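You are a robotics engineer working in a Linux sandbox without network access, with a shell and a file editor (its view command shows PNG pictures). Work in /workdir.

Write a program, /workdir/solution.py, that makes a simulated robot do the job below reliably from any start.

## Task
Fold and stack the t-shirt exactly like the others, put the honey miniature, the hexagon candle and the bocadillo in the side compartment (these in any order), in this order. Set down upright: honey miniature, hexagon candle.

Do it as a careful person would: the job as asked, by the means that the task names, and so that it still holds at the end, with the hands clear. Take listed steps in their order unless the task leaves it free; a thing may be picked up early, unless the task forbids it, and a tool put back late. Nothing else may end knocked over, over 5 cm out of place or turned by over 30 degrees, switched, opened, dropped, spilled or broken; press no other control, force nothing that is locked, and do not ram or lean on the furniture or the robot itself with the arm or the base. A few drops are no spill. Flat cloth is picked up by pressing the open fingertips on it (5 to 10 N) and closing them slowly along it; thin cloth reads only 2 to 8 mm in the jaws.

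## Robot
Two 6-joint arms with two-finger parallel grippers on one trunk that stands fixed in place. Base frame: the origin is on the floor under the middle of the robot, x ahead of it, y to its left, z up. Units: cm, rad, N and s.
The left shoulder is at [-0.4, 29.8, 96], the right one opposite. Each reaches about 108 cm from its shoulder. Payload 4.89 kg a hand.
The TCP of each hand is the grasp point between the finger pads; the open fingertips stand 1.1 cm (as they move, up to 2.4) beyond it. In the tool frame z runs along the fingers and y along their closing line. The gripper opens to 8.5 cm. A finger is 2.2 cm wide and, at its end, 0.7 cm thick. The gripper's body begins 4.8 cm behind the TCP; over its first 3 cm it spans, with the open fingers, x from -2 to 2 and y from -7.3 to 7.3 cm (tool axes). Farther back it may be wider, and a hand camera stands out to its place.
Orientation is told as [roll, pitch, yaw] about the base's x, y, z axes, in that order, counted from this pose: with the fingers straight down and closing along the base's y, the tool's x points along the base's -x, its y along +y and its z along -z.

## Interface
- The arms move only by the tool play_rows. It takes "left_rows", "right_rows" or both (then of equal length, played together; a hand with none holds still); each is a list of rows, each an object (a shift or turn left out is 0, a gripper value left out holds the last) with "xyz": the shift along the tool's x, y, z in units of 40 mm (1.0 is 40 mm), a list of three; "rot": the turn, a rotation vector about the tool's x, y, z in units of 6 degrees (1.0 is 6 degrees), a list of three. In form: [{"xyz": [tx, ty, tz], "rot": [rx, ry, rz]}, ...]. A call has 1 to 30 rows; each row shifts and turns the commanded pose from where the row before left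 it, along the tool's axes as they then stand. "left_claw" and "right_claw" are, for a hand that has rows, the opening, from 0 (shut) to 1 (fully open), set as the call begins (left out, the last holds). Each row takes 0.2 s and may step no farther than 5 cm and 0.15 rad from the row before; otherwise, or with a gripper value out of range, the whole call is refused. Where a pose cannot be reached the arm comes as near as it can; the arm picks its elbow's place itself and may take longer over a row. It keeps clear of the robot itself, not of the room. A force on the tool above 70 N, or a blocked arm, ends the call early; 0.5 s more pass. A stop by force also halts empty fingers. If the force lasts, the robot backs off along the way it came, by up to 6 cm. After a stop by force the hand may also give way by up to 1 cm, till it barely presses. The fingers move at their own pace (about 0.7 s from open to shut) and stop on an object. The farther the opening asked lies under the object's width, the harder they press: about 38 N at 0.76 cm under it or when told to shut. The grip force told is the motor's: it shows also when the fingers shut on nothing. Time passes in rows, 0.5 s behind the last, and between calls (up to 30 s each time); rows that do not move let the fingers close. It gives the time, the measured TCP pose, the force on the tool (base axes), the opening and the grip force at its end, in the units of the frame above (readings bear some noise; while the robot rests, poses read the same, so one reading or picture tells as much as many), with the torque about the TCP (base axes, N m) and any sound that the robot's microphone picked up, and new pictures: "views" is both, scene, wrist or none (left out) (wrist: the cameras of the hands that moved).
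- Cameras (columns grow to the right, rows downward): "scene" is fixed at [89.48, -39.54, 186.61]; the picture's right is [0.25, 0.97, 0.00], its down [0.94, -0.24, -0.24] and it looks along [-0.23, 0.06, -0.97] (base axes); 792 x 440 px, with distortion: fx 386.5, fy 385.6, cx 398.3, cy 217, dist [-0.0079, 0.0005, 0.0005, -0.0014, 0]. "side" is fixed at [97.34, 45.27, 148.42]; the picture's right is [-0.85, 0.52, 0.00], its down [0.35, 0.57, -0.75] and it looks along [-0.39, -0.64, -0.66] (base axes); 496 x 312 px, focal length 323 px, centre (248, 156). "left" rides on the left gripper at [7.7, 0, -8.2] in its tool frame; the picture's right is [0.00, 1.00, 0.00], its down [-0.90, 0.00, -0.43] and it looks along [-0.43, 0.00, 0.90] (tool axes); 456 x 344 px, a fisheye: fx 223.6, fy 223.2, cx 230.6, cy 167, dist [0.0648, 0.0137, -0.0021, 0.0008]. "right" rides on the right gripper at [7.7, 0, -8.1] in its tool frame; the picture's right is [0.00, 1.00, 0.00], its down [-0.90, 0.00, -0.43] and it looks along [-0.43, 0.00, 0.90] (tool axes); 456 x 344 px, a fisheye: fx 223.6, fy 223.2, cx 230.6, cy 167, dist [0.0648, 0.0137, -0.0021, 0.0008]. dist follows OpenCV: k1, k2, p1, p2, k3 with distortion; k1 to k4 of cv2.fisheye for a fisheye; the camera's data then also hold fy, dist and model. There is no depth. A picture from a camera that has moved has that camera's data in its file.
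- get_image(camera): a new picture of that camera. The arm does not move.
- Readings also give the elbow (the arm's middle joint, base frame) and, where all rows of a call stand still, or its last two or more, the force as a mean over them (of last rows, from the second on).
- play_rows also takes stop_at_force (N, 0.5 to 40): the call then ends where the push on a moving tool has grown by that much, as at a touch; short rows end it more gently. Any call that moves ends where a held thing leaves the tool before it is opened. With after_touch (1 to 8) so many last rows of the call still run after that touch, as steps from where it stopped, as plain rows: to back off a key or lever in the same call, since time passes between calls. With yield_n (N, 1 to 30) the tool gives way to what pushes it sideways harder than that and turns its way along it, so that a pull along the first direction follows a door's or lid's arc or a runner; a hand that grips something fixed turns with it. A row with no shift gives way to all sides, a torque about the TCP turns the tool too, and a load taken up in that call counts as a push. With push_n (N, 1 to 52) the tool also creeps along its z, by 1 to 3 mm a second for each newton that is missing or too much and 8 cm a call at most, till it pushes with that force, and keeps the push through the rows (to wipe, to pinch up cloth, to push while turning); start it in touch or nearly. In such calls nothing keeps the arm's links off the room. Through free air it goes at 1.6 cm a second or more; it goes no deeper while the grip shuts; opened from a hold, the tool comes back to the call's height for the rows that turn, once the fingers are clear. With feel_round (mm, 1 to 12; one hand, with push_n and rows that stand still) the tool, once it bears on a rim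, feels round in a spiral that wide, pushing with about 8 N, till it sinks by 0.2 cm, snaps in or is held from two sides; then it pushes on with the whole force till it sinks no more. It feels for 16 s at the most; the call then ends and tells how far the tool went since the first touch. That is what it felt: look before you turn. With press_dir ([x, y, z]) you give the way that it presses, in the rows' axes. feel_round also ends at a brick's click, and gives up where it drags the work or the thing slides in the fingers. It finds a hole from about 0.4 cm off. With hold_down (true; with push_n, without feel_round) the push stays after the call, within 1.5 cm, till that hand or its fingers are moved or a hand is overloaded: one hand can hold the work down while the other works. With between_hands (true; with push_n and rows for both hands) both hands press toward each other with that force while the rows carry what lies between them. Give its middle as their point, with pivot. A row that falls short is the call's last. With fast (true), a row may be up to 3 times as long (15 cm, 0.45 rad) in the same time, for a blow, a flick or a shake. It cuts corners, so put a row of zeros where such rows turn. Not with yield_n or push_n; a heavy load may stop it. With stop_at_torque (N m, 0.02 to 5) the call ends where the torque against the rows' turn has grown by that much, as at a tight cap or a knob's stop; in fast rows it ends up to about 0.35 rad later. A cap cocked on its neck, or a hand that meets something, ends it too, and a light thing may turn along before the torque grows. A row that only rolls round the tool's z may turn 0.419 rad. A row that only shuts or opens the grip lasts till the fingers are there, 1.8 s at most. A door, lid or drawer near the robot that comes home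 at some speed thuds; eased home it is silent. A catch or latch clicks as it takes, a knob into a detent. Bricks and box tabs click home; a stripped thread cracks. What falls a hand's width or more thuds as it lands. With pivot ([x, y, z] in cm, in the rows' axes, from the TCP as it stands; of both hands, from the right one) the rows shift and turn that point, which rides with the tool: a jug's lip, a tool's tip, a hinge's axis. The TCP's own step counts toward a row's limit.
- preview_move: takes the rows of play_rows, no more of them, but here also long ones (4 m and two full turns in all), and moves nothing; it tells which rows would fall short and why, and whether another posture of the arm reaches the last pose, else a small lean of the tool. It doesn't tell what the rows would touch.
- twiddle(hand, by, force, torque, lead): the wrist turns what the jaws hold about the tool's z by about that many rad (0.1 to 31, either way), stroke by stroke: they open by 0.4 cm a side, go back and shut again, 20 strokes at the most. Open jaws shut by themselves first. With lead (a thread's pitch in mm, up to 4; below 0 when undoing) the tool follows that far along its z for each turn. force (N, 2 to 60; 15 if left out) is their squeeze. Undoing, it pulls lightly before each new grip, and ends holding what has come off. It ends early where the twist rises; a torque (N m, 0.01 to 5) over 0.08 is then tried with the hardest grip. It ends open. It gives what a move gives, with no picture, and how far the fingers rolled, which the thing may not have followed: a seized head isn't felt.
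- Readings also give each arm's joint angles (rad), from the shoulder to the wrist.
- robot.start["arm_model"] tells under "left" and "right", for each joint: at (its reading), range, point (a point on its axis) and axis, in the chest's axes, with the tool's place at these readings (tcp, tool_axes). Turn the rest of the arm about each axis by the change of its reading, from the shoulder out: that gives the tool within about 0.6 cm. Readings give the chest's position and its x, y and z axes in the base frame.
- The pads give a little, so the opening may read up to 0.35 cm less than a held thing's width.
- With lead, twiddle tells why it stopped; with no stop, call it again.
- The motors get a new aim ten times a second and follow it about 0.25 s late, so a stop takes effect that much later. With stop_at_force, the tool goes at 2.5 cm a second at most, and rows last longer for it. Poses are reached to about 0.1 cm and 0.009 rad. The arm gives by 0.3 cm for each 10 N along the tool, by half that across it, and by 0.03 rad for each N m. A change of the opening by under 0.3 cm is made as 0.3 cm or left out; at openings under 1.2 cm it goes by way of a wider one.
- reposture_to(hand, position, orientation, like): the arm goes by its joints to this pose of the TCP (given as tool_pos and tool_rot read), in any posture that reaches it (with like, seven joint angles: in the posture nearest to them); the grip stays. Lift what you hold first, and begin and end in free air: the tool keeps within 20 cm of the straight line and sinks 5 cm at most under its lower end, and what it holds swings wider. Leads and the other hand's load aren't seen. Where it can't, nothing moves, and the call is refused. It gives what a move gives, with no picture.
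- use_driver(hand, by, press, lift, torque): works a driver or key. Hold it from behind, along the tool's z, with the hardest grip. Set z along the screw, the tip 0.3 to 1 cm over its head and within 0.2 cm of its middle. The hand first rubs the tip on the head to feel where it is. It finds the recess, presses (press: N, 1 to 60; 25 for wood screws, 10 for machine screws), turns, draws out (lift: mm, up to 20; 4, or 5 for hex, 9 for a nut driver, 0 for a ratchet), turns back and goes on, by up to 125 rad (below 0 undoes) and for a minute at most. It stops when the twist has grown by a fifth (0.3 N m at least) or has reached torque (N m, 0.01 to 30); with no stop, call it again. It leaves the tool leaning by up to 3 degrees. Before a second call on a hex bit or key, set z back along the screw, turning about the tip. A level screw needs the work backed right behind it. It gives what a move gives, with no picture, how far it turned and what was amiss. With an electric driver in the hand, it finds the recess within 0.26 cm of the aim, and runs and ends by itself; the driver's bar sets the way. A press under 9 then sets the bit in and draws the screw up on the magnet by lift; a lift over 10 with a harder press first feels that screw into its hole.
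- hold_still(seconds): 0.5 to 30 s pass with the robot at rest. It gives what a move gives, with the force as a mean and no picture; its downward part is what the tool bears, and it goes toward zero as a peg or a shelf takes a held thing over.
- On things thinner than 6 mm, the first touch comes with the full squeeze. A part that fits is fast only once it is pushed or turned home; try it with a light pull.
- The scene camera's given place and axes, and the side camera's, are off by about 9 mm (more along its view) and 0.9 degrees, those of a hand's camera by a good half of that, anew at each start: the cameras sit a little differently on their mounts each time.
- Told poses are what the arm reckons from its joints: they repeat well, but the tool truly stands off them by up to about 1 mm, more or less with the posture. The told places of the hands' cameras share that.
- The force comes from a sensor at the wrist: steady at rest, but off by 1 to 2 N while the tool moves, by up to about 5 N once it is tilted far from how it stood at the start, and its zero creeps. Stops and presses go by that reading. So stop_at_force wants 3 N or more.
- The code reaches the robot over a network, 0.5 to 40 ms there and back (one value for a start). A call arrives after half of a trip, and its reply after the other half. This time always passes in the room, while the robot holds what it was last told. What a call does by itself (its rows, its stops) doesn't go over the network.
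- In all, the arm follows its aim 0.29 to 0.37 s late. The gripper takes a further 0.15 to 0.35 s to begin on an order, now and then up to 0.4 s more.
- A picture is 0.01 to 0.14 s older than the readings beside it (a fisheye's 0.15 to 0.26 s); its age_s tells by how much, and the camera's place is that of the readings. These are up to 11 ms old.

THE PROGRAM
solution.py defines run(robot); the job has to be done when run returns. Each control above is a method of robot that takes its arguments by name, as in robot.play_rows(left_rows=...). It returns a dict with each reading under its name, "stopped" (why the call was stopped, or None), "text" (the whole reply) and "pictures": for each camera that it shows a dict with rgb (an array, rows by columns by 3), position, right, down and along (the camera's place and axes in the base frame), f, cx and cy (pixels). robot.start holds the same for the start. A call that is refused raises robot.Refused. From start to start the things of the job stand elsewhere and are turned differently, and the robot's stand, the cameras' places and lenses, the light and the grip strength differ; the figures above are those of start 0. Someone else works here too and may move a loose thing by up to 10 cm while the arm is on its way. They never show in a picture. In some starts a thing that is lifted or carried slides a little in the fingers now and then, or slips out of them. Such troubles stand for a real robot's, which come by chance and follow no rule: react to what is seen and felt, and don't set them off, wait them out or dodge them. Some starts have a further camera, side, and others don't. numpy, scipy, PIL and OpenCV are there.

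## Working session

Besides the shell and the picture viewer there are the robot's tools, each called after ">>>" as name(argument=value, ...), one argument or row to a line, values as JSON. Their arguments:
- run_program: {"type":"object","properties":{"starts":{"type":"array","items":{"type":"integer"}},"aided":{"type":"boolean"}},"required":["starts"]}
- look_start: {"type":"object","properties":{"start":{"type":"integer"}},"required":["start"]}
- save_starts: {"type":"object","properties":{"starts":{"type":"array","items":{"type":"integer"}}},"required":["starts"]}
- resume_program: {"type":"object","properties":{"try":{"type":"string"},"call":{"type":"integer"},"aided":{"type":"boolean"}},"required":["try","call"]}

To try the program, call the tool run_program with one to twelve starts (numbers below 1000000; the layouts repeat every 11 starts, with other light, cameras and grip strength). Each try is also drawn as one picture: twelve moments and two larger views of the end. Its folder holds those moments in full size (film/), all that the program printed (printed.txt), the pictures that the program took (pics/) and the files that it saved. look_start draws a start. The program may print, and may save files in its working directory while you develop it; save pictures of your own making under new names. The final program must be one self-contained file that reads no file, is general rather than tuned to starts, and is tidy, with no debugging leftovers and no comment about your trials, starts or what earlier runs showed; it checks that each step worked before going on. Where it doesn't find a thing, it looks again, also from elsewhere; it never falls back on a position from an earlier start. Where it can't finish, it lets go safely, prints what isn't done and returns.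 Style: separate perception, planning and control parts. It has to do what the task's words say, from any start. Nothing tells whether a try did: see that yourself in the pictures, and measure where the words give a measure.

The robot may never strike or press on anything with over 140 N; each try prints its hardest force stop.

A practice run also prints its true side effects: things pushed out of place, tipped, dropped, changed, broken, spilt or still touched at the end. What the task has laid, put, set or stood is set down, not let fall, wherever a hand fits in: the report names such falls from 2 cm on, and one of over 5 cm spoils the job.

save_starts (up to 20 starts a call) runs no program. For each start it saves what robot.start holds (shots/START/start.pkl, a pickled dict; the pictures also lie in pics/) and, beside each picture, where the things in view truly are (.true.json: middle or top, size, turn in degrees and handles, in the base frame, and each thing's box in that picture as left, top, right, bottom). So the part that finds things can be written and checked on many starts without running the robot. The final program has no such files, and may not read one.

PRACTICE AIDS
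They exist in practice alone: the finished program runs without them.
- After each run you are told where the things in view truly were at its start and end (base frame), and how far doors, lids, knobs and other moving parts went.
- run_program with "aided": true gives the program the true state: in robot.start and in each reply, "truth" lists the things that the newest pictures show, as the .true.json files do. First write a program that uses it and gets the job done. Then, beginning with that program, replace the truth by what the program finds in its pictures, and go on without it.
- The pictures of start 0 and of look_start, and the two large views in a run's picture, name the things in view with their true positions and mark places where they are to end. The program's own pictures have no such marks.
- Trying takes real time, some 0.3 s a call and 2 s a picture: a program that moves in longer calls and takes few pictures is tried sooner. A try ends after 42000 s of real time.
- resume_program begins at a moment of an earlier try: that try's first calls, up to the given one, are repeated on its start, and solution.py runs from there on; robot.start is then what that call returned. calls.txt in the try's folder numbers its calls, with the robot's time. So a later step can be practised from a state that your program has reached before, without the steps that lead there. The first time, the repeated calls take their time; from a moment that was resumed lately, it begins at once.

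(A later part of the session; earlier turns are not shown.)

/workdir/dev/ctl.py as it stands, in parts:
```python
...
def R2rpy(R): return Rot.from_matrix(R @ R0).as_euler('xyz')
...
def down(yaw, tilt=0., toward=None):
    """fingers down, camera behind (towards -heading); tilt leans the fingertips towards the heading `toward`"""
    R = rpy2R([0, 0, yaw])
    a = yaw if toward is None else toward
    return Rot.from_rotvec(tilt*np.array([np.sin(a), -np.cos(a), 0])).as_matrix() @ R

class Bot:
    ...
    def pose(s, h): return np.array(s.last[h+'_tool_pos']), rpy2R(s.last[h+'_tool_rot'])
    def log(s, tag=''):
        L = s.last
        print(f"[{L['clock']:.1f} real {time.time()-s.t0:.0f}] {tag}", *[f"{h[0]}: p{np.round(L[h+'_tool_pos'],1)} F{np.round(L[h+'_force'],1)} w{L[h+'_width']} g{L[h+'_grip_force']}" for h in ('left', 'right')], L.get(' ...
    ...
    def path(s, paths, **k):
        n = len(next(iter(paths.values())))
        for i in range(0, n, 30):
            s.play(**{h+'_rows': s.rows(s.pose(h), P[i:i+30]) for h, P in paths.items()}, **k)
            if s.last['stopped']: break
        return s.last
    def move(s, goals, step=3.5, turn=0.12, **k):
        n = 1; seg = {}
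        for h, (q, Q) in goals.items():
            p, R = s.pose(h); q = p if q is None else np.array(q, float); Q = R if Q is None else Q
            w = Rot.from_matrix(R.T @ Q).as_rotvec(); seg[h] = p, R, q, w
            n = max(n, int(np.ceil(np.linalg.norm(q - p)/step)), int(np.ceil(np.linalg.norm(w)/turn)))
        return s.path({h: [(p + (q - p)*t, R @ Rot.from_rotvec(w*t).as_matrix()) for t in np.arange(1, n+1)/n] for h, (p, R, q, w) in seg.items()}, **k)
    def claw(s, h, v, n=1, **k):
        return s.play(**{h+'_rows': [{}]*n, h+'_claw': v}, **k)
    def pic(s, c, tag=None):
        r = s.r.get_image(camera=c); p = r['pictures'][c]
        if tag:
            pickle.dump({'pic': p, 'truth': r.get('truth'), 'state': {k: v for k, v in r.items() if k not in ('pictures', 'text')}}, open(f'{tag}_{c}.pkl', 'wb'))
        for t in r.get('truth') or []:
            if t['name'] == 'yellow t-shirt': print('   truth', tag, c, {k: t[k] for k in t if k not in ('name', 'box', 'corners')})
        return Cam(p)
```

View /workdir/runs/003_start0/film.png

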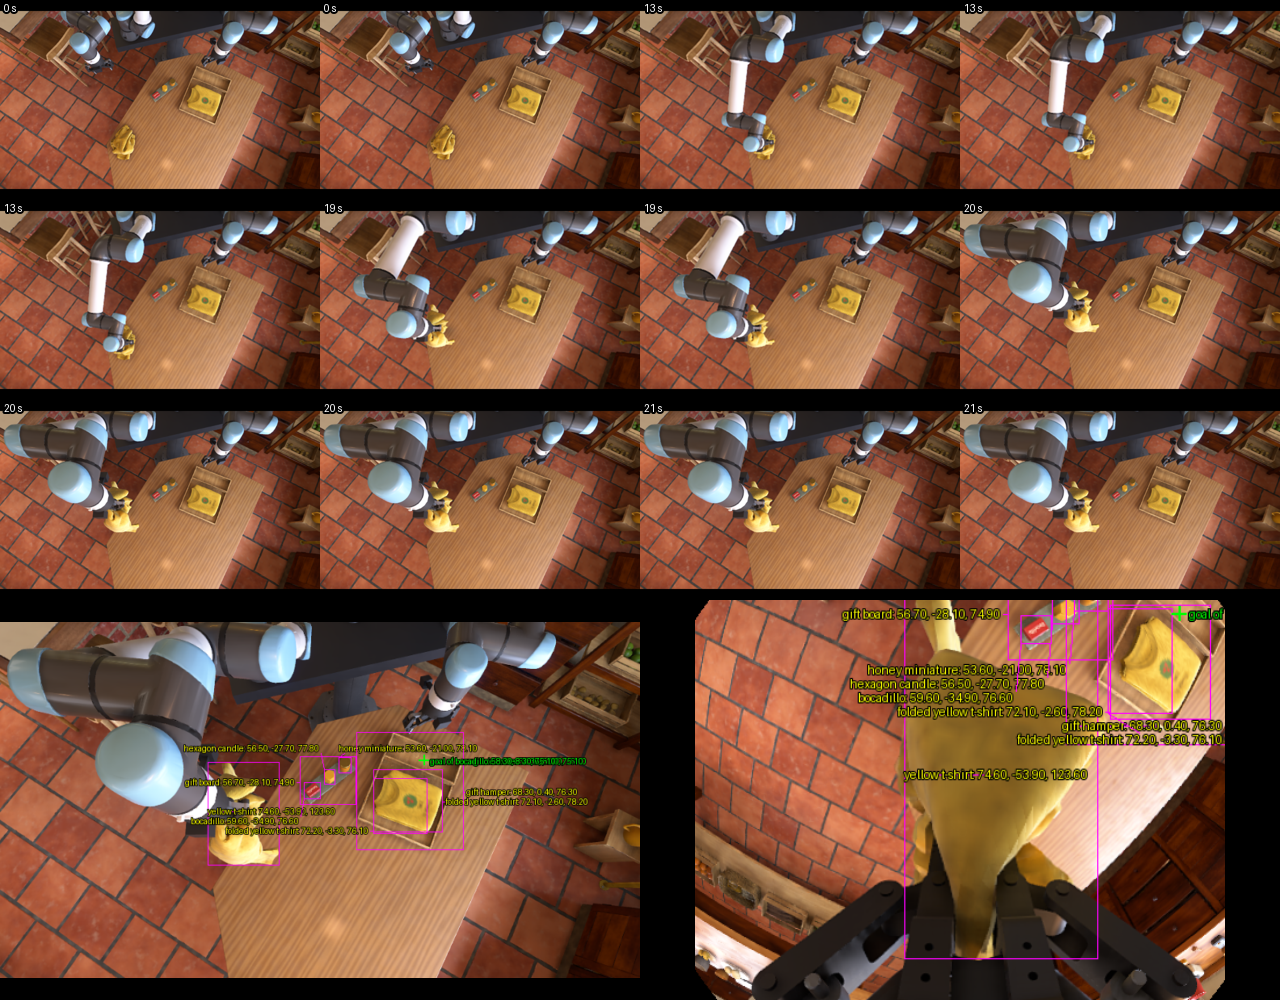

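```bash
cd /workdir/dev; cat > kin.py <<'EOF'
import numpy as np
from scipy.spatial.transform import Rotation as Rot
def rod(a, t):
    K = np.array([[0, -a[2], a[1]], [a[2], 0, -a[0]], [-a[1], a[0], 0]])
    return np.eye(3) + np.sin(t)*K + (1 - np.cos(t))*K @ K
class Kin:
    J = [0, 1, 3, 4, 5, 6]
    def __init__(s, start, h):
        m = start['arm_model'][h]; c = np.array(start['chest position']); A = np.array(start['chest axes']).T
        s.at = np.array(m['at'])[s.J]; s.rng = np.array(m['range'])[s.J]
        s.pt = np.array(m['point'])[s.J] @ A.T + c; s.ax = np.array(m['axis'])[s.J] @ A.T
        s.ax /= np.linalg.norm(s.ax, axis=1, keepdims=True)
        s.tcp = A @ np.array(m['tcp']) + c; s.R = Rot.from_matrix(A @ np.array(m['tool_axes']).T).as_matrix()
    def fk(s, q):
        R = np.eye(3); t = np.zeros(3); P = []; X = []
        for i in range(6):
            P.append(R @ s.pt[i] + t); X.append(R @ s.ax[i])
            Q = rod(s.ax[i], q[i] - s.at[i]); t = t + R @ (s.pt[i] - Q @ s.pt[i]); R = R @ Q
        return R @ s.tcp + t, R @ s.R, np.array(P), np.array(X)
    def ik(s, p, R, q, it=40):
        q = np.array(q, float)
        for _ in range(it):
            a, A, P, X = s.fk(q)
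            e = np.r_[p - a, 30*Rot.from_matrix(R @ A.T).as_rotvec()]
            if np.linalg.norm(e) < 0.02: break
            Jm = np.vstack([np.cross(X, a - P).T, 30*X.T])
            d = Jm.T @ np.linalg.solve(Jm @ Jm.T + 2*np.eye(6), e)
            q = np.clip(q + d*min(1, 0.4/np.abs(d).max()), s.rng[:, 0], s.rng[:, 1])
        return q, np.linalg.norm(e)
EOF
cat > t2.py <<'EOF'
import pickle, numpy as np
from kin import *; from ctl import *
d=pickle.load(open('../shots/0/start.pkl','rb')); d2=pickle.load(open('../shots/4/start.pkl','rb'))
np.set_printoptions(precision=2,suppress=True)
K={h:Kin(d,h) for h in('left','right')}
for h in K:
    p,R,_,_=K[h].fk(np.array(d2[h+'_joint angles'])[Kin.J]); print(p,d2[h+'_tool_pos'],R2rpy(R),d2[h+'_tool_rot'])
for p,R in [([65,-15,150],down(0.4,1.0)),([65,-15,160],down(0.4,1.3)),([70,-30,155],down(0.2,1.1)),([70,-30,150],down(0.2,0.8))]:
    print(p,K['right'].ik(np.array(p),R,K['right'].at))
for p,R in [([40,10,120],down(-0.9,1.2)),([45,10,125],down(-0.9,1.13)),([35,15,125],down(-0.9,1.13))]:
    print(p,K['left'].ik(np.array(p),R,K['left'].at))
EOF
python3 t2.py
cat > ../solution.py <<'EOF'
import sys, os
sys.path.insert(0, '/workdir/dev')
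def run(robot):
    import exp
    exp.run(robot, int(os.getcwd().split('start')[-1].split('_')[0]))
EOF
cat > exp.py <<'EOF'
from ctl import *
def thing(b, name):
    return [t for t in b.r.start['truth'] if t['name'] == name][0]
def shake(b, h, amp=8, n=3):
    p, R = b.pose(h); P = []
    for i in range(n): P += [(p + [0, 0, -amp], R), (p, R)]
    b.path({h: P + [(p, R)]}, fast=True)
def run(robot, s):
    b = Bot(robot); print('wall', time.time())
    if s == 4:
        pile = max([t for t in robot.start['truth'] if t['name'].startswith('folded')], key=lambda t: t['centre'][2]); c = np.array(pile['centre']); a = np.radians(pile['yaw'])
        b.move({'left': ([50, 40, 110], None)})
        for k, (yaw, tilt, dist) in enumerate([(0, -0.44, 28), (a - np.pi/2, 0.5, 22), (a - np.pi, 0.5, 22), (a - np.pi*3/4, 0.5, 24)]):
            R = down(yaw, tilt); look = R @ [-0.43, 0, 0.9]
            p = c - look*dist - R @ [7.7, 0, -8.2]
            b.move({'right': (p + [0, 0, 6], R)}); b.move({'right': (p, R)}); b.log('view'); b.pic('right', f'pile{k}')
        b.move({'right': (p + [0, 0, 15], R)})
        return
    t = thing(b, 'yellow t-shirt'); oc = np.array(t['own_corners']); c = np.array(t['centre'])
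    if s == 2: g = np.r_[c[:2], 82]
    if s == 0: g = np.r_[oc[3, :2], 76.2]
    if s == 9: g = np.r_[oc[2, :2], 76.2]
    az = np.arctan2(g[1] + 42, g[0] - 6); R = down(az, 0.25 if s == 0 else 0)
    b.move({'right': (g + [0, 0, 12], R), 'left': ([40, 15, 125], down(-0.8, 1.13))}, right_claw=0.6, step=4.5); b.log('over')
    b.pic('right', 'a')
    b.move({'right': (g, None)}); b.log('down')
    b.claw('right', 0); b.log('shut'); b.pic('right', 'a2')
    b.move({'right': (g + [-5, 3, 30], None)}, step=4.5); b.log('lift')
    b.move({'right': ([70, -25, 152], down(0.2, 1.0))}, step=4.5); b.log('lift')
    for cam in ('scene', 'side', 'left'): b.pic(cam, 'b')
    shake(b, 'right'); b.log('shake')
    for cam in ('scene', 'side', 'left', 'right'): b.pic(cam, 'c')
    print('wall', time.time())
EOF
```

```text
[ 56.02  -0.52 105.65] [56.01, -0.54, 105.78] [ 0.  0. -0.] [0.0, 0.0, -0.002]
[ 33.73 -49.78 105.18] [33.73, -49.81, 105.19] [-0.  0.  0.] [0.0, 0.0, 0.0]
[65, -15, 150] (array([ 0.14,  0.03,  1.11,  2.13,  1.35, -0.14]), np.float64(0.0036195712645015984))
[65, -15, 160] (array([ 0.12,  0.05,  1.03,  2.37,  1.3 , -0.08]), np.float64(0.0015351913685512446))
[70, -30, 155] (array([-0.13,  0.05,  1.02,  2.15,  1.27, -0.16]), np.float64(0.0013052506807379332))
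[70, -30, 150] (array([-0.1 ,  0.14,  0.84,  1.76,  1.35, -0.22]), np.float64(0.0011554324149865398))
[40, 10, 120] (array([ 0.05, -0.54,  2.43,  2.93,  0.79, -0.39]), np.float64(0.016644538318672034))
[45, 10, 125] (array([ 0.06, -0.44,  2.2 ,  2.71,  0.83, -0.45]), np.float64(0.005688720997683128))
[35, 15, 125] (array([-0.25, -0.92,  2.31,  2.1 ,  0.6 , -0.77]), np.float64(0.014147782745415456))
```

>>> run_program(
  starts=[0,2,4,9],
  aided=true,
)

```text
start 0: the program ran to its end; ended at 15 s after 15 calls; force stops 0; side effects: farm tee is still touched; picture: runs/004_start0/film.png
truly, at the start (base frame, cm): yellow t-shirt middle [86.6, -64.5, 77.7], its own corners (two of the hem, then the upper outer ends) [[89.2, -62.2, 74.7], [85.8, -63.0, 74.6], [76.7, -61.2, 74.6], [94.3, -71.0, 75.0]], the middle of its top edge [84.5, -68.8, 74.7], 20% lying open; honey miniature middle [53.6, -21.0, 78.1], turned -67.0 degrees; side compartment top [58.3, 8.3, 75.1], turned 142.0 degrees; hexagon candle middle [56.5, -27.7, 77.8], turned -67.0 degrees; bocadillo middle [59.6, -34.9, 76.6], turned -67.0 degrees; folded yellow t-shirt middle [72.1, -2.6, 78.2], turned 142.0 degrees; gift hamper middle [68.3, 0.4, 76.3], turned 142.0 degrees; folded yellow t-shirt middle [72.2, -3.3, 76.1], turned 141.0 degrees; gift board middle [56.7, -28.1, 74.9], turned -67.0 degrees
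truly, at the end (base frame, cm): yellow t-shirt middle [71.0, -24.0, 122.9], its own corners (two of the hem, then the upper outer ends) [[71.3, -31.4, 116.3], [75.6, -24.6, 100.7], [66.6, -24.7, 103.2], [71.2, -24.8, 150.4]], the middle of its top edge [70.7, -31.5, 126.2], 13% lying open; honey miniature middle [53.6, -21.0, 78.1], turned -67.0 degrees; side compartment top [58.3, 8.3, 75.1], turned 142.0 degrees; hexagon candle middle [56.5, -27.7, 77.8], turned -67.0 degrees; bocadillo middle [59.6, -34.9, 76.6], turned -67.0 degrees
3.0, 74.6], [76.7, -61.2, 74.6], [94.3, -71.0, 75.0]], 'lies_open': 0.2, 'neck': [84.5, -68.8, 74.7]}
[5.2 real 21] down l: p[ 40.  15. 125.] F[ 1.5 -0.8 -1.5] w8.53 g0.0 r: p[ 94.4 -71.   76.9] F[-1.   1.6 10.1] w5.24 g2.9 
[7.1 real 59] shut l: p[ 39.9  15.  125. ] F[ 1.6 -0.8 -1.5] w8.53 g0.1 r: p[ 94.5 -71.   77.2] F[ 0.3  2.1 15. ] w0.24 g38.0 
   truth a2 right {'centre': [86.6, -64.8, 77.6], 'top_z': 84.6, 'own_corners': [[89.2, -62.1, 74.7], [85.8, -63.0, 74.6], [76.7, -61.2, 74.6], [94.2, -71.0, 75.2]], 'lies_open': 0.2, 'neck': [84.5, -68.8, 74.7]}
[9.2 real 100] lift l: p[ 40.  15. 125.] F[ 1.4 -0.8 -1.5] w8.53 g0.0 r: p[ 89.3 -67.9 105.2] F[-0.3 -0.3 -1. ] w0.24 g37.6 
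[12.9 real 157] lift l: p[ 40.  15. 125.] F[ 1.4 -0.2 -1.6] w8.53 g0.1 r: p[ 70. -25. 152.] F[-1.  -1.  -2.2] w0.24 g38.0 
   truth b scene {'centre': [70.8, -22.8, 123.0], 'top_z': 151.9, 'own_corners': [[72.4, -29.9, 116.0], [75.9, -22.0, 101.1], [65.8, -22.9, 103.4], [71.2, -24.9, 150.3]], 'lies_open': 0.14, 'neck': [72.1, -30.7, 126.0]}
   truth b side {'centre': [70.9, -23.0, 123.0], 'top_z': 151.9, 'own_corners': [[72.6, -30.1, 116.0], [76.2, -22.1, 101.1], [65.9, -23.1, 103.4], [71.2, -24.9, 150.3]], 'lies_open': 0.14, 'neck': [72.2, -30.7, 126.1]}
   truth b left {'centre': [70.9, -23.1, 123.0], 'top_z': 151.9, 'own_corners': [[72.7, -30.2, 116.1], [76.3, -22.3, 101.1], [66.1, -23.4, 103.4], [71.2, -24.8, 150.4]], 'lies_open': 0.14, 'neck': [72.2, -30.8, 126.1]}
[15.1 real 228] shake l: p[ 40.  15. 125.] F[ 1.7 -0.7 -1.6] w8.53 g0.0 r: p[ 69.9 -25.  152. ] F[-0.7 -0.4 -2.3] w0.24 g37.5 
   truth c scene {'centre': [71.1, -24.2, 122.9], 'top_z': 151.9, 'own_corners': [[71.4, -31.5, 116.3], [75.7, -25.2, 100.8], [66.8, -24.9, 103.2], [71.2, -24.8, 150.4]], 'lies_open': 0.13, 'neck': [70.8, -31.6, 126.2]}
   truth c side {'centre': [71.1, -24.1, 122.9], 'top_z': 151.9, 'own_corners': [[71.4, -31.4, 116.3], [75.7, -25.0, 100.7], [66.7, -24.9, 103.2], [71.2, -24.8, 150.4]], 'lies_open': 0.13, 'neck': [70.8, -31.5, 126.2]}
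   truth c left {'centre': [71.0, -24.1, 122.9], 'top_z': 151.9, 'own_corners': [[71.4, -31.4, 116.3], [75.6, -24.8, 100.7], [66.7, -24.8, 103.2], [71.2, -24.8, 150.4]], 'lies_open': 0.12, 'neck': [70.8, -31.5, 126.2]}
   truth c right {'centre': [71.0, -24.0, 122.9], 'top_z': 151.9, 'own_corners': [[71.3, -31.4, 116.3], [75.6, -24.6, 100.7], [66.6, -24.7, 103.2], [71.2, -24.8, 150.4]], 'lies_open': 0.13, 'neck': [70.7, -31.5, 126.2]}
wall 1798415685.8467355

start 2: the program ran to its end; ended at 18 s after 15 calls; force stops 0; side effects: farm tee is still touched; picture: runs/004_start2/film.png
truly, at the start (base frame, cm): yellow t-shirt middle [77.2, -4.7, 77.7], its own corners (two of the hem, then the upper outer ends) [[80.7, -4.3, 74.7], [77.5, -3.0, 74.6], [71.2, 3.8, 74.6], [79.7, -14.6, 75.0]], the middle of its top edge [73.0, -6.9, 74.7], 19% lying open; honey miniature middle [73.7, 45.1, 78.1], turned 86.0 degrees; side compartment top [97.6, 70.1, 75.1], turned 86.0 degrees; hexagon candle middle [74.2, 52.4, 77.8], turned 86.0 degrees; bocadillo middle [74.7, 60.3, 76.6], turned 86.0 degrees
truly, at the end (base frame, cm): yellow t-shirt middle [73.4, -24.8, 140.7], its own corners (two of the hem, then the upper outer ends) [[79.4, -23.0, 134.4], [73.1, -22.4, 136.2], [73.2, -18.7, 131.6], [74.2, -28.7, 123.5]], the middle of its top edge [68.5, -27.1, 131.3], 13% lying open; honey miniature middle [73.7, 45.1, 78.1], turned 86.0 degrees; side compartment top [97.6, 70.1, 75.1], turned 86.0 degrees; hexagon candle middle [74.2, 52.4, 77.8], turned 86.0 degrees; bocadillo middle [74.7, 60.3, 76.6], turned 86.0 degrees
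7.5, -3.0, 74.6], [71.2, 3.8, 74.6], [79.7, -14.6, 75.0]], 'lies_open': 0.19, 'neck': [73.0, -6.9, 74.7]}
[5.0 real 22] down l: p[ 36.6  34.5 117.9] F[ 0.7 -1.8 -1.5] w8.52 g0.1 r: p[77.2 -4.7 82. ] F[ 0.3 -0.3  0. ] w5.12 g0.1 
[10.6 real 141] shut l: p[ 36.6  34.5 117.9] F[ 0.5 -2.  -1.3] w8.52 g0.0 r: p[77.2 -4.7 82. ] F[ 0.  -0.2  0.5] w0.76 g7.2 
   truth a2 right {'centre': [77.5, -4.8, 77.2], 'top_z': 82.7, 'own_corners': [[80.9, -4.3, 74.7], [77.5, -3.0, 74.6], [71.2, 3.8, 74.6], [79.7, -14.6, 75.0]], 'lies_open': 0.2, 'neck': [73.0, -7.0, 74.6]}
[12.7 real 207] lift l: p[ 36.6  34.5 117.9] F[ 0.5 -2.  -1.1] w8.52 g0.0 r: p[ 72.2  -1.7 111.9] F[ 0.3 -0.1 -1.8] w0.76 g7.4 
[15.6 real 282] lift l: p[ 36.6  34.5 117.9] F[ 0.4 -2.4 -1.5] w8.52 g0.0 r: p[ 69.8 -25.  152. ] F[1.1 1.1 1.7] w0.76 g7.2 
   truth b scene {'centre': [73.8, -25.0, 140.9], 'top_z': 154.8, 'own_corners': [[80.2, -23.0, 134.9], [73.5, -22.9, 136.4], [73.7, -19.2, 131.6], [75.0, -29.7, 123.8]], 'lies_open': 0.13, 'neck': [69.3, -27.1, 131.2]}
   truth b side {'centre': [73.7, -24.9, 140.9], 'top_z': 154.8, 'own_corners': [[80.0, -22.7, 135.0], [73.4, -22.8, 136.5], [73.5, -19.0, 131.7], [74.9, -29.4, 123.8]], 'lies_open': 0.13, 'neck': [69.3, -26.9, 131.2]}
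   truth b left {'centre': [73.7, -24.8, 140.9], 'top_z': 154.8, 'own_corners': [[79.9, -22.5, 135.0], [73.3, -22.7, 136.5], [73.4, -18.8, 131.7], [74.9, -29.1, 123.8]], 'lies_open': 0.13, 'neck': [69.2, -26.7, 131.2]}
[17.7 real 335] shake l: p[ 36.6  34.5 117.9] F[ 0.2 -2.7 -1.3] w8.52 g0.0 r: p[ 69.8 -25.  152. ] F[1.7 0.  1.6] w0.76 g7.0 
   truth c scene {'centre': [73.4, -24.9, 140.7], 'top_z': 154.8, 'own_corners': [[79.4, -23.1, 134.4], [73.1, -22.5, 136.2], [73.3, -18.9, 131.5], [73.6, -28.5, 123.6]], 'lies_open': 0.13, 'neck': [68.5, -26.9, 131.3]}
   truth c side {'centre': [73.4, -24.9, 140.7], 'top_z': 154.8, 'own_corners': [[79.4, -23.1, 134.4], [73.1, -22.5, 136.2], [73.2, -18.9, 131.5], [73.7, -28.6, 123.5]], 'lies_open': 0.13, 'neck': [68.5, -27.0, 131.3]}
   truth c left {'centre': [73.4, -24.8, 140.7], 'top_z': 154.8, 'own_corners': [[79.4, -23.0, 134.4], [73.1, -22.5, 136.2], [73.2, -18.8, 131.6], [74.0, -28.7, 123.5]], 'lies_open': 0.13, 'neck': [68.5, -27.1, 131.3]}
   truth c right {'centre': [73.4, -24.8, 140.7], 'top_z': 154.8, 'own_corners': [[79.4, -23.0, 134.4], [73.1, -22.4, 136.2], [73.2, -18.7, 131.6], [74.2, -28.7, 123.5]], 'lies_open': 0.13, 'neck': [68.5, -27.1, 131.3]}
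wall 1798415793.7187812

start 4: the program ran to its end; ended at 21 s after 14 calls; force stops 0; side effects: none; picture: runs/004_start4/film.png
truly, at the start (base frame, cm): yellow t-shirt middle [89.9, -82.7, 77.7], its own corners (two of the hem, then the upper outer ends) [[92.7, -80.4, 74.7], [89.2, -81.1, 74.6], [80.2, -78.8, 74.6], [97.3, -89.6, 75.0]], the middle of its top edge [87.6, -86.8, 74.7], 19% lying open; honey miniature middle [51.3, -40.7, 78.1], turned 156.0 degrees; side compartment top [44.4, -5.0, 75.1], turned 142.0 degrees; hexagon candle middle [44.6, -37.7, 77.8], turned 156.0 degrees; bocadillo middle [37.4, -34.5, 76.6], turned 156.0 degrees; folded yellow t-shirt middle [58.4, -15.7, 78.2], turned 143.0 degrees; gift hamper middle [54.5, -12.8, 76.3], turned 142.0 degrees; folded yellow t-shirt middle [58.5, -16.5, 76.1], turned 142.0 degrees; gift board middle [44.1, -37.5, 74.9], turned 156.0 degrees
truly, at the end (base frame, cm): yellow t-shirt middle [89.9, -82.7, 77.7], its own corners (two of the hem, then the upper outer ends) [[92.7, -80.4, 74.7], [89.2, -81.1, 74.6], [80.2, -78.8, 74.6], [97.3, -89.6, 75.0]], the middle of its top edge [87.6, -86.8, 74.7], 19% lying open; honey miniature middle [51.3, -40.7, 78.1], turned 156.0 degrees; side compartment top [44.4, -5.0, 75.1], turned 142.0 degrees; hexagon candle middle [44.6, -37.7, 77.8], turned 156.0 degrees; bocadillo middle [37.4, -34.5, 76.6], turned 156.0 degrees; folded yellow t-shirt middle [58.4, -15.7, 78.2], turned 143.0 degrees; folded yellow t-shirt middle [58.5, -16.5, 76.1], turned 142.0 degrees; gift hamper middle [54.5, -12.8, 76.3], turned 142.0 degrees; gift board middle [44.1, -37.5, 74.9], turned 156.0 degrees
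wall 1798415451.419691
[7.8 real 16] view l: p[ 49.9  40.  110. ] F[ 0.2 -0.3  0.2] w8.51 g0.1 r: p[ 61.8 -15.8  95.4] F[0.1 0.9 2.6] w8.51 g0.0 
   truth pile0 right {'centre': [89.9, -82.7, 77.7], 'top_z': 85.0, 'own_corners': [[92.7, -80.4, 74.7], [89.2, -81.1, 74.6], [80.2, -78.8, 74.6], [97.3, -89.6, 75.0]], 'lies_open': 0.19, 'neck': [87.6, -86.8, 74.7]}
[11.7 real 27] view l: p[ 49.9  40.  110. ] F[ 0.2 -0.4 -0.2] w8.51 g0.0 r: p[ 54.2 -21.3  87.5] F[ 0.1 -1.3 -0.6] w8.51 g0.1 
   truth pile1 right {'centre': [89.9, -82.7, 77.7], 'top_z': 85.0, 'own_corners': [[92.7, -80.4, 74.7], [89.2, -81.1, 74.6], [80.2, -78.8, 74.6], [97.3, -89.6, 75.0]], 'lies_open': 0.19, 'neck': [87.6, -86.8, 74.7]}
[16.2 real 37] view l: p[ 49.9  40.  110. ] F[ 0.1 -1.   0. ] w8.51 g0.1 r: p[ 52.8 -11.4  87.5] F[-0.3 -0.7 -1.9] w8.51 g0.1 
   truth pile2 right {'centre': [89.9, -82.7, 77.7], 'top_z': 85.0, 'own_corners': [[92.7, -80.4, 74.7], [89.2, -81.1, 74.6], [80.2, -78.8, 74.6], [97.3, -89.6, 75.0]], 'lies_open': 0.19, 'neck': [87.6, -86.8, 74.7]}
[19.3 real 45] view l: p[ 49.9  40.  110. ] F[ 0.  -0.7  0.2] w8.51 g0.0 r: p[ 49.8 -16.9  88.7] F[ 0.3 -1.2 -1.8] w8.51 g0.1 
   truth pile3 right {'centre': [89.9, -82.7, 77.7], 'top_z': 85.0, 'own_corners': [[92.7, -80.4, 74.7], [89.2, -81.1, 74.6], [80.2, -78.8, 74.6], [97.3, -89.6, 75.0]], 'lies_open': 0.19, 'neck': [87.6, -86.8, 74.7]}

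start 9: the program ran to its end; ended at 17 s after 15 calls; force stops 0; side effects: farm tee is still touched; picture: runs/004_start9/film.png
truly, at the start (base frame, cm): yellow t-shirt middle [86.4, -62.8, 77.7], its own corners (two of the hem, then the upper outer ends) [[89.0, -60.5, 74.7], [85.6, -61.2, 74.6], [76.5, -59.2, 74.6], [93.9, -69.5, 75.0]], the middle of its top edge [84.2, -67.0, 74.7], 20% lying open; honey miniature middle [59.5, -38.9, 78.1], turned 135.0 degrees; side compartment top [52.8, -1.6, 75.1], turned 141.0 degrees; hexagon candle middle [54.3, -33.8, 77.8], turned 135.0 degrees; bocadillo middle [48.7, -28.2, 76.6], turned 135.0 degrees; folded yellow t-shirt middle [66.5, -12.7, 78.2], turned 141.0 degrees; gift hamper middle [62.7, -9.7, 76.3], turned 141.0 degrees; folded yellow t-shirt middle [66.5, -13.4, 76.1], turned 140.0 degrees; gift board middle [54.0, -33.4, 74.9], turned 135.0 degrees
truly, at the end (base frame, cm): yellow t-shirt middle [74.3, -24.7, 136.6], its own corners (two of the hem, then the upper outer ends) [[75.0, -20.3, 117.7], [69.4, -19.3, 133.5], [71.3, -24.9, 150.8], [76.8, -24.3, 116.2]], the middle of its top edge [71.2, -27.1, 132.4], 11% lying open; honey miniature middle [59.5, -38.9, 78.1], turned 135.0 degrees; side compartment top [52.8, -1.6, 75.1], turned 141.0 degrees; hexagon candle middle [54.3, -33.8, 77.8], turned 135.0 degrees; bocadillo middle [48.7, -28.2, 76.6], turned 135.0 degrees
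[76.5, -59.2, 74.6], [93.9, -69.5, 75.0]], 'lies_open': 0.2, 'neck': [84.2, -67.0, 74.7]}
[6.0 real 38] down l: p[ 39.9  15.  125. ] F[-3.7  0.4  0.2] w8.51 g0.0 r: p[ 76.6 -59.4  76.7] F[-0.7 -2.5 12.4] w5.04 g3.7 
[9.2 real 100] shut l: p[ 39.9  15.  125. ] F[-3.8  0.   0.5] w8.51 g0.1 r: p[ 76.7 -59.2  77.2] F[-0.5  2.4 20.1] w0.67 g14.0 
   truth a2 right {'centre': [86.4, -62.4, 77.7], 'top_z': 84.9, 'own_corners': [[89.1, -60.4, 74.7], [85.7, -61.1, 74.6], [76.3, -59.2, 75.4], [93.9, -69.5, 75.0]], 'lies_open': 0.19, 'neck': [84.1, -67.0, 74.7]}
[11.3 real 150] lift l: p[ 40.  15. 125.] F[-2.7  0.4  0.2] w8.51 g0.1 r: p[ 71.7 -56.5 105.3] F[-0.5  0.3 -0.4] w0.64 g13.2 
[14.7 real 268] lift l: p[ 40.  15. 125.] F[-3.5  0.5  0.5] w8.51 g0.0 r: p[ 70.1 -25.1 152.1] F[-1.7  0.9  1.4] w0.64 g12.5 
   truth b scene {'centre': [74.5, -24.0, 136.8], 'top_z': 154.4, 'own_corners': [[75.5, -18.5, 118.1], [69.6, -19.1, 133.8], [71.3, -24.9, 150.8], [77.7, -22.8, 116.5]], 'lies_open': 0.11, 'neck': [71.4, -26.5, 132.4]}
   truth b side {'centre': [74.6, -24.4, 136.8], 'top_z': 154.4, 'own_corners': [[75.5, -19.5, 117.9], [69.6, -19.4, 133.7], [71.3, -24.9, 150.8], [77.7, -23.8, 116.5]], 'lies_open': 0.11, 'neck': [71.7, -27.0, 132.4]}
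   truth b left {'centre': [74.6, -24.7, 136.8], 'top_z': 154.4, 'own_corners': [[75.6, -20.3, 117.8], [69.7, -19.7, 133.6], [71.3, -24.9, 150.8], [77.7, -24.6, 116.5]], 'lies_open': 0.11, 'neck': [71.8, -27.4, 132.4]}
[17.0 real 338] shake l: p[ 40.   14.9 125. ] F[-3.7  0.3  0.1] w8.51 g0.0 r: p[ 70.1 -25.2 152. ] F[-1.7  0.9  0.5] w0.64 g12.8 
   truth c scene {'centre': [74.3, -24.7, 136.6], 'top_z': 154.4, 'own_corners': [[75.0, -20.5, 117.6], [69.5, -19.4, 133.5], [71.3, -24.9, 150.8], [76.9, -24.5, 116.2]], 'lies_open': 0.11, 'neck': [71.2, -27.1, 132.4]}
   truth c side {'centre': [74.3, -24.7, 136.6], 'top_z': 154.4, 'own_corners': [[75.0, -20.4, 117.7], [69.7, -19.4, 133.5], [71.3, -24.9, 150.8], [76.8, -24.4, 116.2]], 'lies_open': 0.11, 'neck': [71.3, -27.1, 132.4]}
   truth c left {'centre': [74.3, -24.7, 136.6], 'top_z': 154.4, 'own_corners': [[75.0, -20.3, 117.7], [69.7, -19.4, 133.5], [71.3, -24.9, 150.8], [76.7, -24.4, 116.2]], 'lies_open': 0.11, 'neck': [71.3, -27.2, 132.4]}
   truth c right {'centre': [74.3, -24.7, 136.6], 'top_z': 154.4, 'own_corners': [[75.0, -20.3, 117.7], [69.5, -19.3, 133.5], [71.3, -24.9, 150.8], [76.8, -24.3, 116.2]], 'lies_open': 0.11, 'neck': [71.2, -27.1, 132.4]}
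wall 1798415803.0372474
```

```bash
cd /workdir; for d in runs/00[4-7]*; do echo $d; cut -c1-260 $d/printed.txt; done
```

```text
runs/004_start0
wall 1798415450.1875339
[3.6 real 7] over l: p[ 40.  15. 125.] F[ 1.6 -1.2 -2.1] w8.53 g0.0 r: p[ 94.3 -70.9  88.2] F[ 0.  -0.3 -0.1] w5.13 g0.0 
   truth a right {'centre': [86.6, -64.5, 77.7], 'top_z': 85.0, 'own_corners': [[89.2, -62.2, 74.7], [85.8, -63.0, 74.6], [76.7, -61.2, 74.6], [94.3, -71.0, 75.0]], 'lies_open': 0.2, 'neck': [84.5, -68.8, 74.7]}
[5.2 real 21] down l: p[ 40.  15. 125.] F[ 1.5 -0.8 -1.5] w8.53 g0.0 r: p[ 94.4 -71.   76.9] F[-1.   1.6 10.1] w5.24 g2.9 
[7.1 real 59] shut l: p[ 39.9  15.  125. ] F[ 1.6 -0.8 -1.5] w8.53 g0.1 r: p[ 94.5 -71.   77.2] F[ 0.3  2.1 15. ] w0.24 g38.0 
   truth a2 right {'centre': [86.6, -64.8, 77.6], 'top_z': 84.6, 'own_corners': [[89.2, -62.1, 74.7], [85.8, -63.0, 74.6], [76.7, -61.2, 74.6], [94.2, -71.0, 75.2]], 'lies_open': 0.2, 'neck': [84.5, -68.8, 74.7]}
[9.2 real 100] lift l: p[ 40.  15. 125.] F[ 1.4 -0.8 -1.5] w8.53 g0.0 r: p[ 89.3 -67.9 105.2] F[-0.3 -0.3 -1. ] w0.24 g37.6 
[12.9 real 157] lift l: p[ 40.  15. 125.] F[ 1.4 -0.2 -1.6] w8.53 g0.1 r: p[ 70. -25. 152.] F[-1.  -1.  -2.2] w0.24 g38.0 
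   truth b scene {'centre': [70.8, -22.8, 123.0], 'top_z': 151.9, 'own_corners': [[72.4, -29.9, 116.0], [75.9, -22.0, 101.1], [65.8, -22.9, 103.4], [71.2, -24.9, 150.3]], 'lies_open': 0.14, 'neck': [72.1, -30.7, 126.0]}
   truth b side {'centre': [70.9, -23.0, 123.0], 'top_z': 151.9, 'own_corners': [[72.6, -30.1, 116.0], [76.2, -22.1, 101.1], [65.9, -23.1, 103.4], [71.2, -24.9, 150.3]], 'lies_open': 0.14, 'neck': [72.2, -30.7, 126.1]}
   truth b left {'centre': [70.9, -23.1, 123.0], 'top_z': 151.9, 'own_corners': [[72.7, -30.2, 116.1], [76.3, -22.3, 101.1], [66.1, -23.4, 103.4], [71.2, -24.8, 150.4]], 'lies_open': 0.14, 'neck': [72.2, -30.8, 126.1]}
[15.1 real 228] shake l: p[ 40.  15. 125.] F[ 1.7 -0.7 -1.6] w8.53 g0.0 r: p[ 69.9 -25.  152. ] F[-0.7 -0.4 -2.3] w0.24 g37.5 
   truth c scene {'centre': [71.1, -24.2, 122.9], 'top_z': 151.9, 'own_corners': [[71.4, -31.5, 116.3], [75.7, -25.2, 100.8], [66.8, -24.9, 103.2], [71.2, -24.8, 150.4]], 'lies_open': 0.13, 'neck': [70.8, -31.6, 126.2]}
   truth c side {'centre': [71.1, -24.1, 122.9], 'top_z': 151.9, 'own_corners': [[71.4, -31.4, 116.3], [75.7, -25.0, 100.7], [66.7, -24.9, 103.2], [71.2, -24.8, 150.4]], 'lies_open': 0.13, 'neck': [70.8, -31.5, 126.2]}
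   truth c left {'centre': [71.0, -24.1, 122.9], 'top_z': 151.9, 'own_corners': [[71.4, -31.4, 116.3], [75.6, -24.8, 100.7], [66.7, -24.8, 103.2], [71.2, -24.8, 150.4]], 'lies_open': 0.12, 'neck': [70.8, -31.5, 126.2]}
   truth c right {'centre': [71.0, -24.0, 122.9], 'top_z': 151.9, 'own_corners': [[71.3, -31.4, 116.3], [75.6, -24.6, 100.7], [66.6, -24.7, 103.2], [71.2, -24.8, 150.4]], 'lies_open': 0.13, 'neck': [70.7, -31.5, 126.2]}
wall 1798415685.8467355
runs/004_start2
wall 1798415451.655656
[3.3 real 7] over l: p[ 36.5  34.5 117.9] F[ 0.8 -1.9 -1.4] w8.52 g0.1 r: p[71.6 -4.5 96.4] F[ 0.8 -0.5 -0.3] w5.12 g0.1 
   truth a right {'centre': [77.2, -4.7, 77.7], 'top_z': 85.0, 'own_corners': [[80.7, -4.3, 74.7], [77.5, -3.0, 74.6], [71.2, 3.8, 74.6], [79.7, -14.6, 75.0]], 'lies_open': 0.19, 'neck': [73.0, -6.9, 74.7]}
[5.0 real 22] down l: p[ 36.6  34.5 117.9] F[ 0.7 -1.8 -1.5] w8.52 g0.1 r: p[77.2 -4.7 82. ] F[ 0.3 -0.3  0. ] w5.12 g0.1 
[10.6 real 141] shut l: p[ 36.6  34.5 117.9] F[ 0.5 -2.  -1.3] w8.52 g0.0 r: p[77.2 -4.7 82. ] F[ 0.  -0.2  0.5] w0.76 g7.2 
   truth a2 right {'centre': [77.5, -4.8, 77.2], 'top_z': 82.7, 'own_corners': [[80.9, -4.3, 74.7], [77.5, -3.0, 74.6], [71.2, 3.8, 74.6], [79.7, -14.6, 75.0]], 'lies_open': 0.2, 'neck': [73.0, -7.0, 74.6]}
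[12.7 real 207] lift l: p[ 36.6  34.5 117.9] F[ 0.5 -2.  -1.1] w8.52 g0.0 r: p[ 72.2  -1.7 111.9] F[ 0.3 -0.1 -1.8] w0.76 g7.4 
[15.6 real 282] lift l: p[ 36.6  34.5 117.9] F[ 0.4 -2.4 -1.5] w8.52 g0.0 r: p[ 69.8 -25.  152. ] F[1.1 1.1 1.7] w0.76 g7.2 
   truth b scene {'centre': [73.8, -25.0, 140.9], 'top_z': 154.8, 'own_corners': [[80.2, -23.0, 134.9], [73.5, -22.9, 136.4], [73.7, -19.2, 131.6], [75.0, -29.7, 123.8]], 'lies_open': 0.13, 'neck': [69.3, -27.1, 131.2]}
   truth b side {'centre': [73.7, -24.9, 140.9], 'top_z': 154.8, 'own_corners': [[80.0, -22.7, 135.0], [73.4, -22.8, 136.5], [73.5, -19.0, 131.7], [74.9, -29.4, 123.8]], 'lies_open': 0.13, 'neck': [69.3, -26.9, 131.2]}
   truth b left {'centre': [73.7, -24.8, 140.9], 'top_z': 154.8, 'own_corners': [[79.9, -22.5, 135.0], [73.3, -22.7, 136.5], [73.4, -18.8, 131.7], [74.9, -29.1, 123.8]], 'lies_open': 0.13, 'neck': [69.2, -26.7, 131.2]}
[17.7 real 335] shake l: p[ 36.6  34.5 117.9] F[ 0.2 -2.7 -1.3] w8.52 g0.0 r: p[ 69.8 -25.  152. ] F[1.7 0.  1.6] w0.76 g7.0 
   truth c scene {'centre': [73.4, -24.9, 140.7], 'top_z': 154.8, 'own_corners': [[79.4, -23.1, 134.4], [73.1, -22.5, 136.2], [73.3, -18.9, 131.5], [73.6, -28.5, 123.6]], 'lies_open': 0.13, 'neck': [68.5, -26.9, 131.3]}
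   truth c side {'centre': [73.4, -24.9, 140.7], 'top_z': 154.8, 'own_corners': [[79.4, -23.1, 134.4], [73.1, -22.5, 136.2], [73.2, -18.9, 131.5], [73.7, -28.6, 123.5]], 'lies_open': 0.13, 'neck': [68.5, -27.0, 131.3]}
   truth c left {'centre': [73.4, -24.8, 140.7], 'top_z': 154.8, 'own_corners': [[79.4, -23.0, 134.4], [73.1, -22.5, 136.2], [73.2, -18.8, 131.6], [74.0, -28.7, 123.5]], 'lies_open': 0.13, 'neck': [68.5, -27.1, 131.3]}
   truth c right {'centre': [73.4, -24.8, 140.7], 'top_z': 154.8, 'own_corners': [[79.4, -23.0, 134.4], [73.1, -22.4, 136.2], [73.2, -18.7, 131.6], [74.2, -28.7, 123.5]], 'lies_open': 0.13, 'neck': [68.5, -27.1, 131.3]}
wall 1798415793.7187812
runs/004_start4
wall 1798415451.419691
[7.8 real 16] view l: p[ 49.9  40.  110. ] F[ 0.2 -0.3  0.2] w8.51 g0.1 r: p[ 61.8 -15.8  95.4] F[0.1 0.9 2.6] w8.51 g0.0 
   truth pile0 right {'centre': [89.9, -82.7, 77.7], 'top_z': 85.0, 'own_corners': [[92.7, -80.4, 74.7], [89.2, -81.1, 74.6], [80.2, -78.8, 74.6], [97.3, -89.6, 75.0]], 'lies_open': 0.19, 'neck': [87.6, -86.8, 74.7]}
[11.7 real 27] view l: p[ 49.9  40.  110. ] F[ 0.2 -0.4 -0.2] w8.51 g0.0 r: p[ 54.2 -21.3  87.5] F[ 0.1 -1.3 -0.6] w8.51 g0.1 
   truth pile1 right {'centre': [89.9, -82.7, 77.7], 'top_z': 85.0, 'own_corners': [[92.7, -80.4, 74.7], [89.2, -81.1, 74.6], [80.2, -78.8, 74.6], [97.3, -89.6, 75.0]], 'lies_open': 0.19, 'neck': [87.6, -86.8, 74.7]}
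[16.2 real 37] view l: p[ 49.9  40.  110. ] F[ 0.1 -1.   0. ] w8.51 g0.1 r: p[ 52.8 -11.4  87.5] F[-0.3 -0.7 -1.9] w8.51 g0.1 
   truth pile2 right {'centre': [89.9, -82.7, 77.7], 'top_z': 85.0, 'own_corners': [[92.7, -80.4, 74.7], [89.2, -81.1, 74.6], [80.2, -78.8, 74.6], [97.3, -89.6, 75.0]], 'lies_open': 0.19, 'neck': [87.6, -86.8, 74.7]}
[19.3 real 45] view l: p[ 49.9  40.  110. ] F[ 0.  -0.7  0.2] w8.51 g0.0 r: p[ 49.8 -16.9  88.7] F[ 0.3 -1.2 -1.8] w8.51 g0.1 
   truth pile3 right {'centre': [89.9, -82.7, 77.7], 'top_z': 85.0, 'own_corners': [[92.7, -80.4, 74.7], [89.2, -81.1, 74.6], [80.2, -78.8, 74.6], [97.3, -89.6, 75.0]], 'lies_open': 0.19, 'neck': [87.6, -86.8, 74.7]}
runs/004_start9
wall 1798415450.5231447
[3.5 real 6] over l: p[ 40.  15. 125.] F[-4.2 -0.2  0.5] w8.51 g0.2 r: p[ 76.5 -59.2  88.2] F[0.1 0.4 0.6] w5.12 g0.1 
   truth a right {'centre': [86.4, -62.8, 77.7], 'top_z': 85.0, 'own_corners': [[89.0, -60.5, 74.7], [85.6, -61.2, 74.6], [76.5, -59.2, 74.6], [93.9, -69.5, 75.0]], 'lies_open': 0.2, 'neck': [84.2, -67.0, 74.7]}
[6.0 real 38] down l: p[ 39.9  15.  125. ] F[-3.7  0.4  0.2] w8.51 g0.0 r: p[ 76.6 -59.4  76.7] F[-0.7 -2.5 12.4] w5.04 g3.7 
[9.2 real 100] shut l: p[ 39.9  15.  125. ] F[-3.8  0.   0.5] w8.51 g0.1 r: p[ 76.7 -59.2  77.2] F[-0.5  2.4 20.1] w0.67 g14.0 
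   truth a2 right {'centre': [86.4, -62.4, 77.7], 'top_z': 84.9, 'own_corners': [[89.1, -60.4, 74.7], [85.7, -61.1, 74.6], [76.3, -59.2, 75.4], [93.9, -69.5, 75.0]], 'lies_open': 0.19, 'neck': [84.1, -67.0, 74.7]}
[11.3 real 150] lift l: p[ 40.  15. 125.] F[-2.7  0.4  0.2] w8.51 g0.1 r: p[ 71.7 -56.5 105.3] F[-0.5  0.3 -0.4] w0.64 g13.2 
[14.7 real 268] lift l: p[ 40.  15. 125.] F[-3.5  0.5  0.5] w8.51 g0.0 r: p[ 70.1 -25.1 152.1] F[-1.7  0.9  1.4] w0.64 g12.5 
   truth b scene {'centre': [74.5, -24.0, 136.8], 'top_z': 154.4, 'own_corners': [[75.5, -18.5, 118.1], [69.6, -19.1, 133.8], [71.3, -24.9, 150.8], [77.7, -22.8, 116.5]], 'lies_open': 0.11, 'neck': [71.4, -26.5, 132.4]}
   truth b side {'centre': [74.6, -24.4, 136.8], 'top_z': 154.4, 'own_corners': [[75.5, -19.5, 117.9], [69.6, -19.4, 133.7], [71.3, -24.9, 150.8], [77.7, -23.8, 116.5]], 'lies_open': 0.11, 'neck': [71.7, -27.0, 132.4]}
   truth b left {'centre': [74.6, -24.7, 136.8], 'top_z': 154.4, 'own_corners': [[75.6, -20.3, 117.8], [69.7, -19.7, 133.6], [71.3, -24.9, 150.8], [77.7, -24.6, 116.5]], 'lies_open': 0.11, 'neck': [71.8, -27.4, 132.4]}
[17.0 real 338] shake l: p[ 40.   14.9 125. ] F[-3.7  0.3  0.1] w8.51 g0.0 r: p[ 70.1 -25.2 152. ] F[-1.7  0.9  0.5] w0.64 g12.8 
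   truth c scene {'centre': [74.3, -24.7, 136.6], 'top_z': 154.4, 'own_corners': [[75.0, -20.5, 117.6], [69.5, -19.4, 133.5], [71.3, -24.9, 150.8], [76.9, -24.5, 116.2]], 'lies_open': 0.11, 'neck': [71.2, -27.1, 132.4]}
   truth c side {'centre': [74.3, -24.7, 136.6], 'top_z': 154.4, 'own_corners': [[75.0, -20.4, 117.7], [69.7, -19.4, 133.5], [71.3, -24.9, 150.8], [76.8, -24.4, 116.2]], 'lies_open': 0.11, 'neck': [71.3, -27.1, 132.4]}
   truth c left {'centre': [74.3, -24.7, 136.6], 'top_z': 154.4, 'own_corners': [[75.0, -20.3, 117.7], [69.7, -19.4, 133.5], [71.3, -24.9, 150.8], [76.7, -24.4, 116.2]], 'lies_open': 0.11, 'neck': [71.3, -27.2, 132.4]}
   truth c right {'centre': [74.3, -24.7, 136.6], 'top_z': 154.4, 'own_corners': [[75.0, -20.3, 117.7], [69.5, -19.3, 133.5], [71.3, -24.9, 150.8], [76.8, -24.3, 116.2]], 'lies_open': 0.11, 'neck': [71.2, -27.1, 132.4]}
wall 1798415803.0372474
```

```bash
cd /workdir/dev; cat > mont.py <<'EOF'
#!/usr/bin/env python3
"""mont.py out cols height files... (pkl or png)"""
import sys, pickle, cv2, numpy as np, os
def load(f):
    if f.endswith('.pkl'): return np.ascontiguousarray(pickle.load(open(f,'rb'))['pic']['rgb'][...,::-1])
    return cv2.imread(f)
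def grid(ims, cols, H=None):
    if H: ims=[cv2.resize(i,(int(i.shape[1]*H/i.shape[0]),H),interpolation=cv2.INTER_CUBIC if H>i.shape[0] else cv2.INTER_AREA) for i in ims]
    h=max(i.shape[0] for i in ims)
    ims=[np.pad(i,((0,h-i.shape[0]),(0,2),(0,0))) for i in ims]
    rows=[np.hstack(ims[i:i+cols]) for i in range(0,len(ims),cols)]
    w=max(r.shape[1] for r in rows)
    return np.vstack([np.pad(r,((0,2),(0,w-r.shape[1]),(0,0))) for r in rows])
def label(im,t):
    cv2.putText(im,t,(4,14),0,0.5,(0,0,0),3); cv2.putText(im,t,(4,14),0,0.5,(255,255,255),1); return im
if __name__=='__main__':
    out,cols,H=sys.argv[1],int(sys.argv[2]),int(sys.argv[3]); ims=[]
    for f in sys.argv[4:]:
        i=load(f); i=cv2.resize(i,(int(i.shape[1]*H/i.shape[0]),H),interpolation=cv2.INTER_CUBIC if H>i.shape[0] else cv2.INTER_AREA)
        ims.append(label(i,f.split('start')[-1].rsplit('.',1)[0]))
    cv2.imwrite(out,grid(ims,cols))
EOF
cd ..; python3 dev/mont.py v/a.png 2 560 runs/004_start4/pile*.pkl; python3 dev/mont.py v/b.png 3 380 runs/004_start0/{a_right,a2_right,c_right,c_left,c_side,c_scene}.pkl  runs/004_start9/{c_left,c_side,c_right}.pkl
```

```text
(no output)
```

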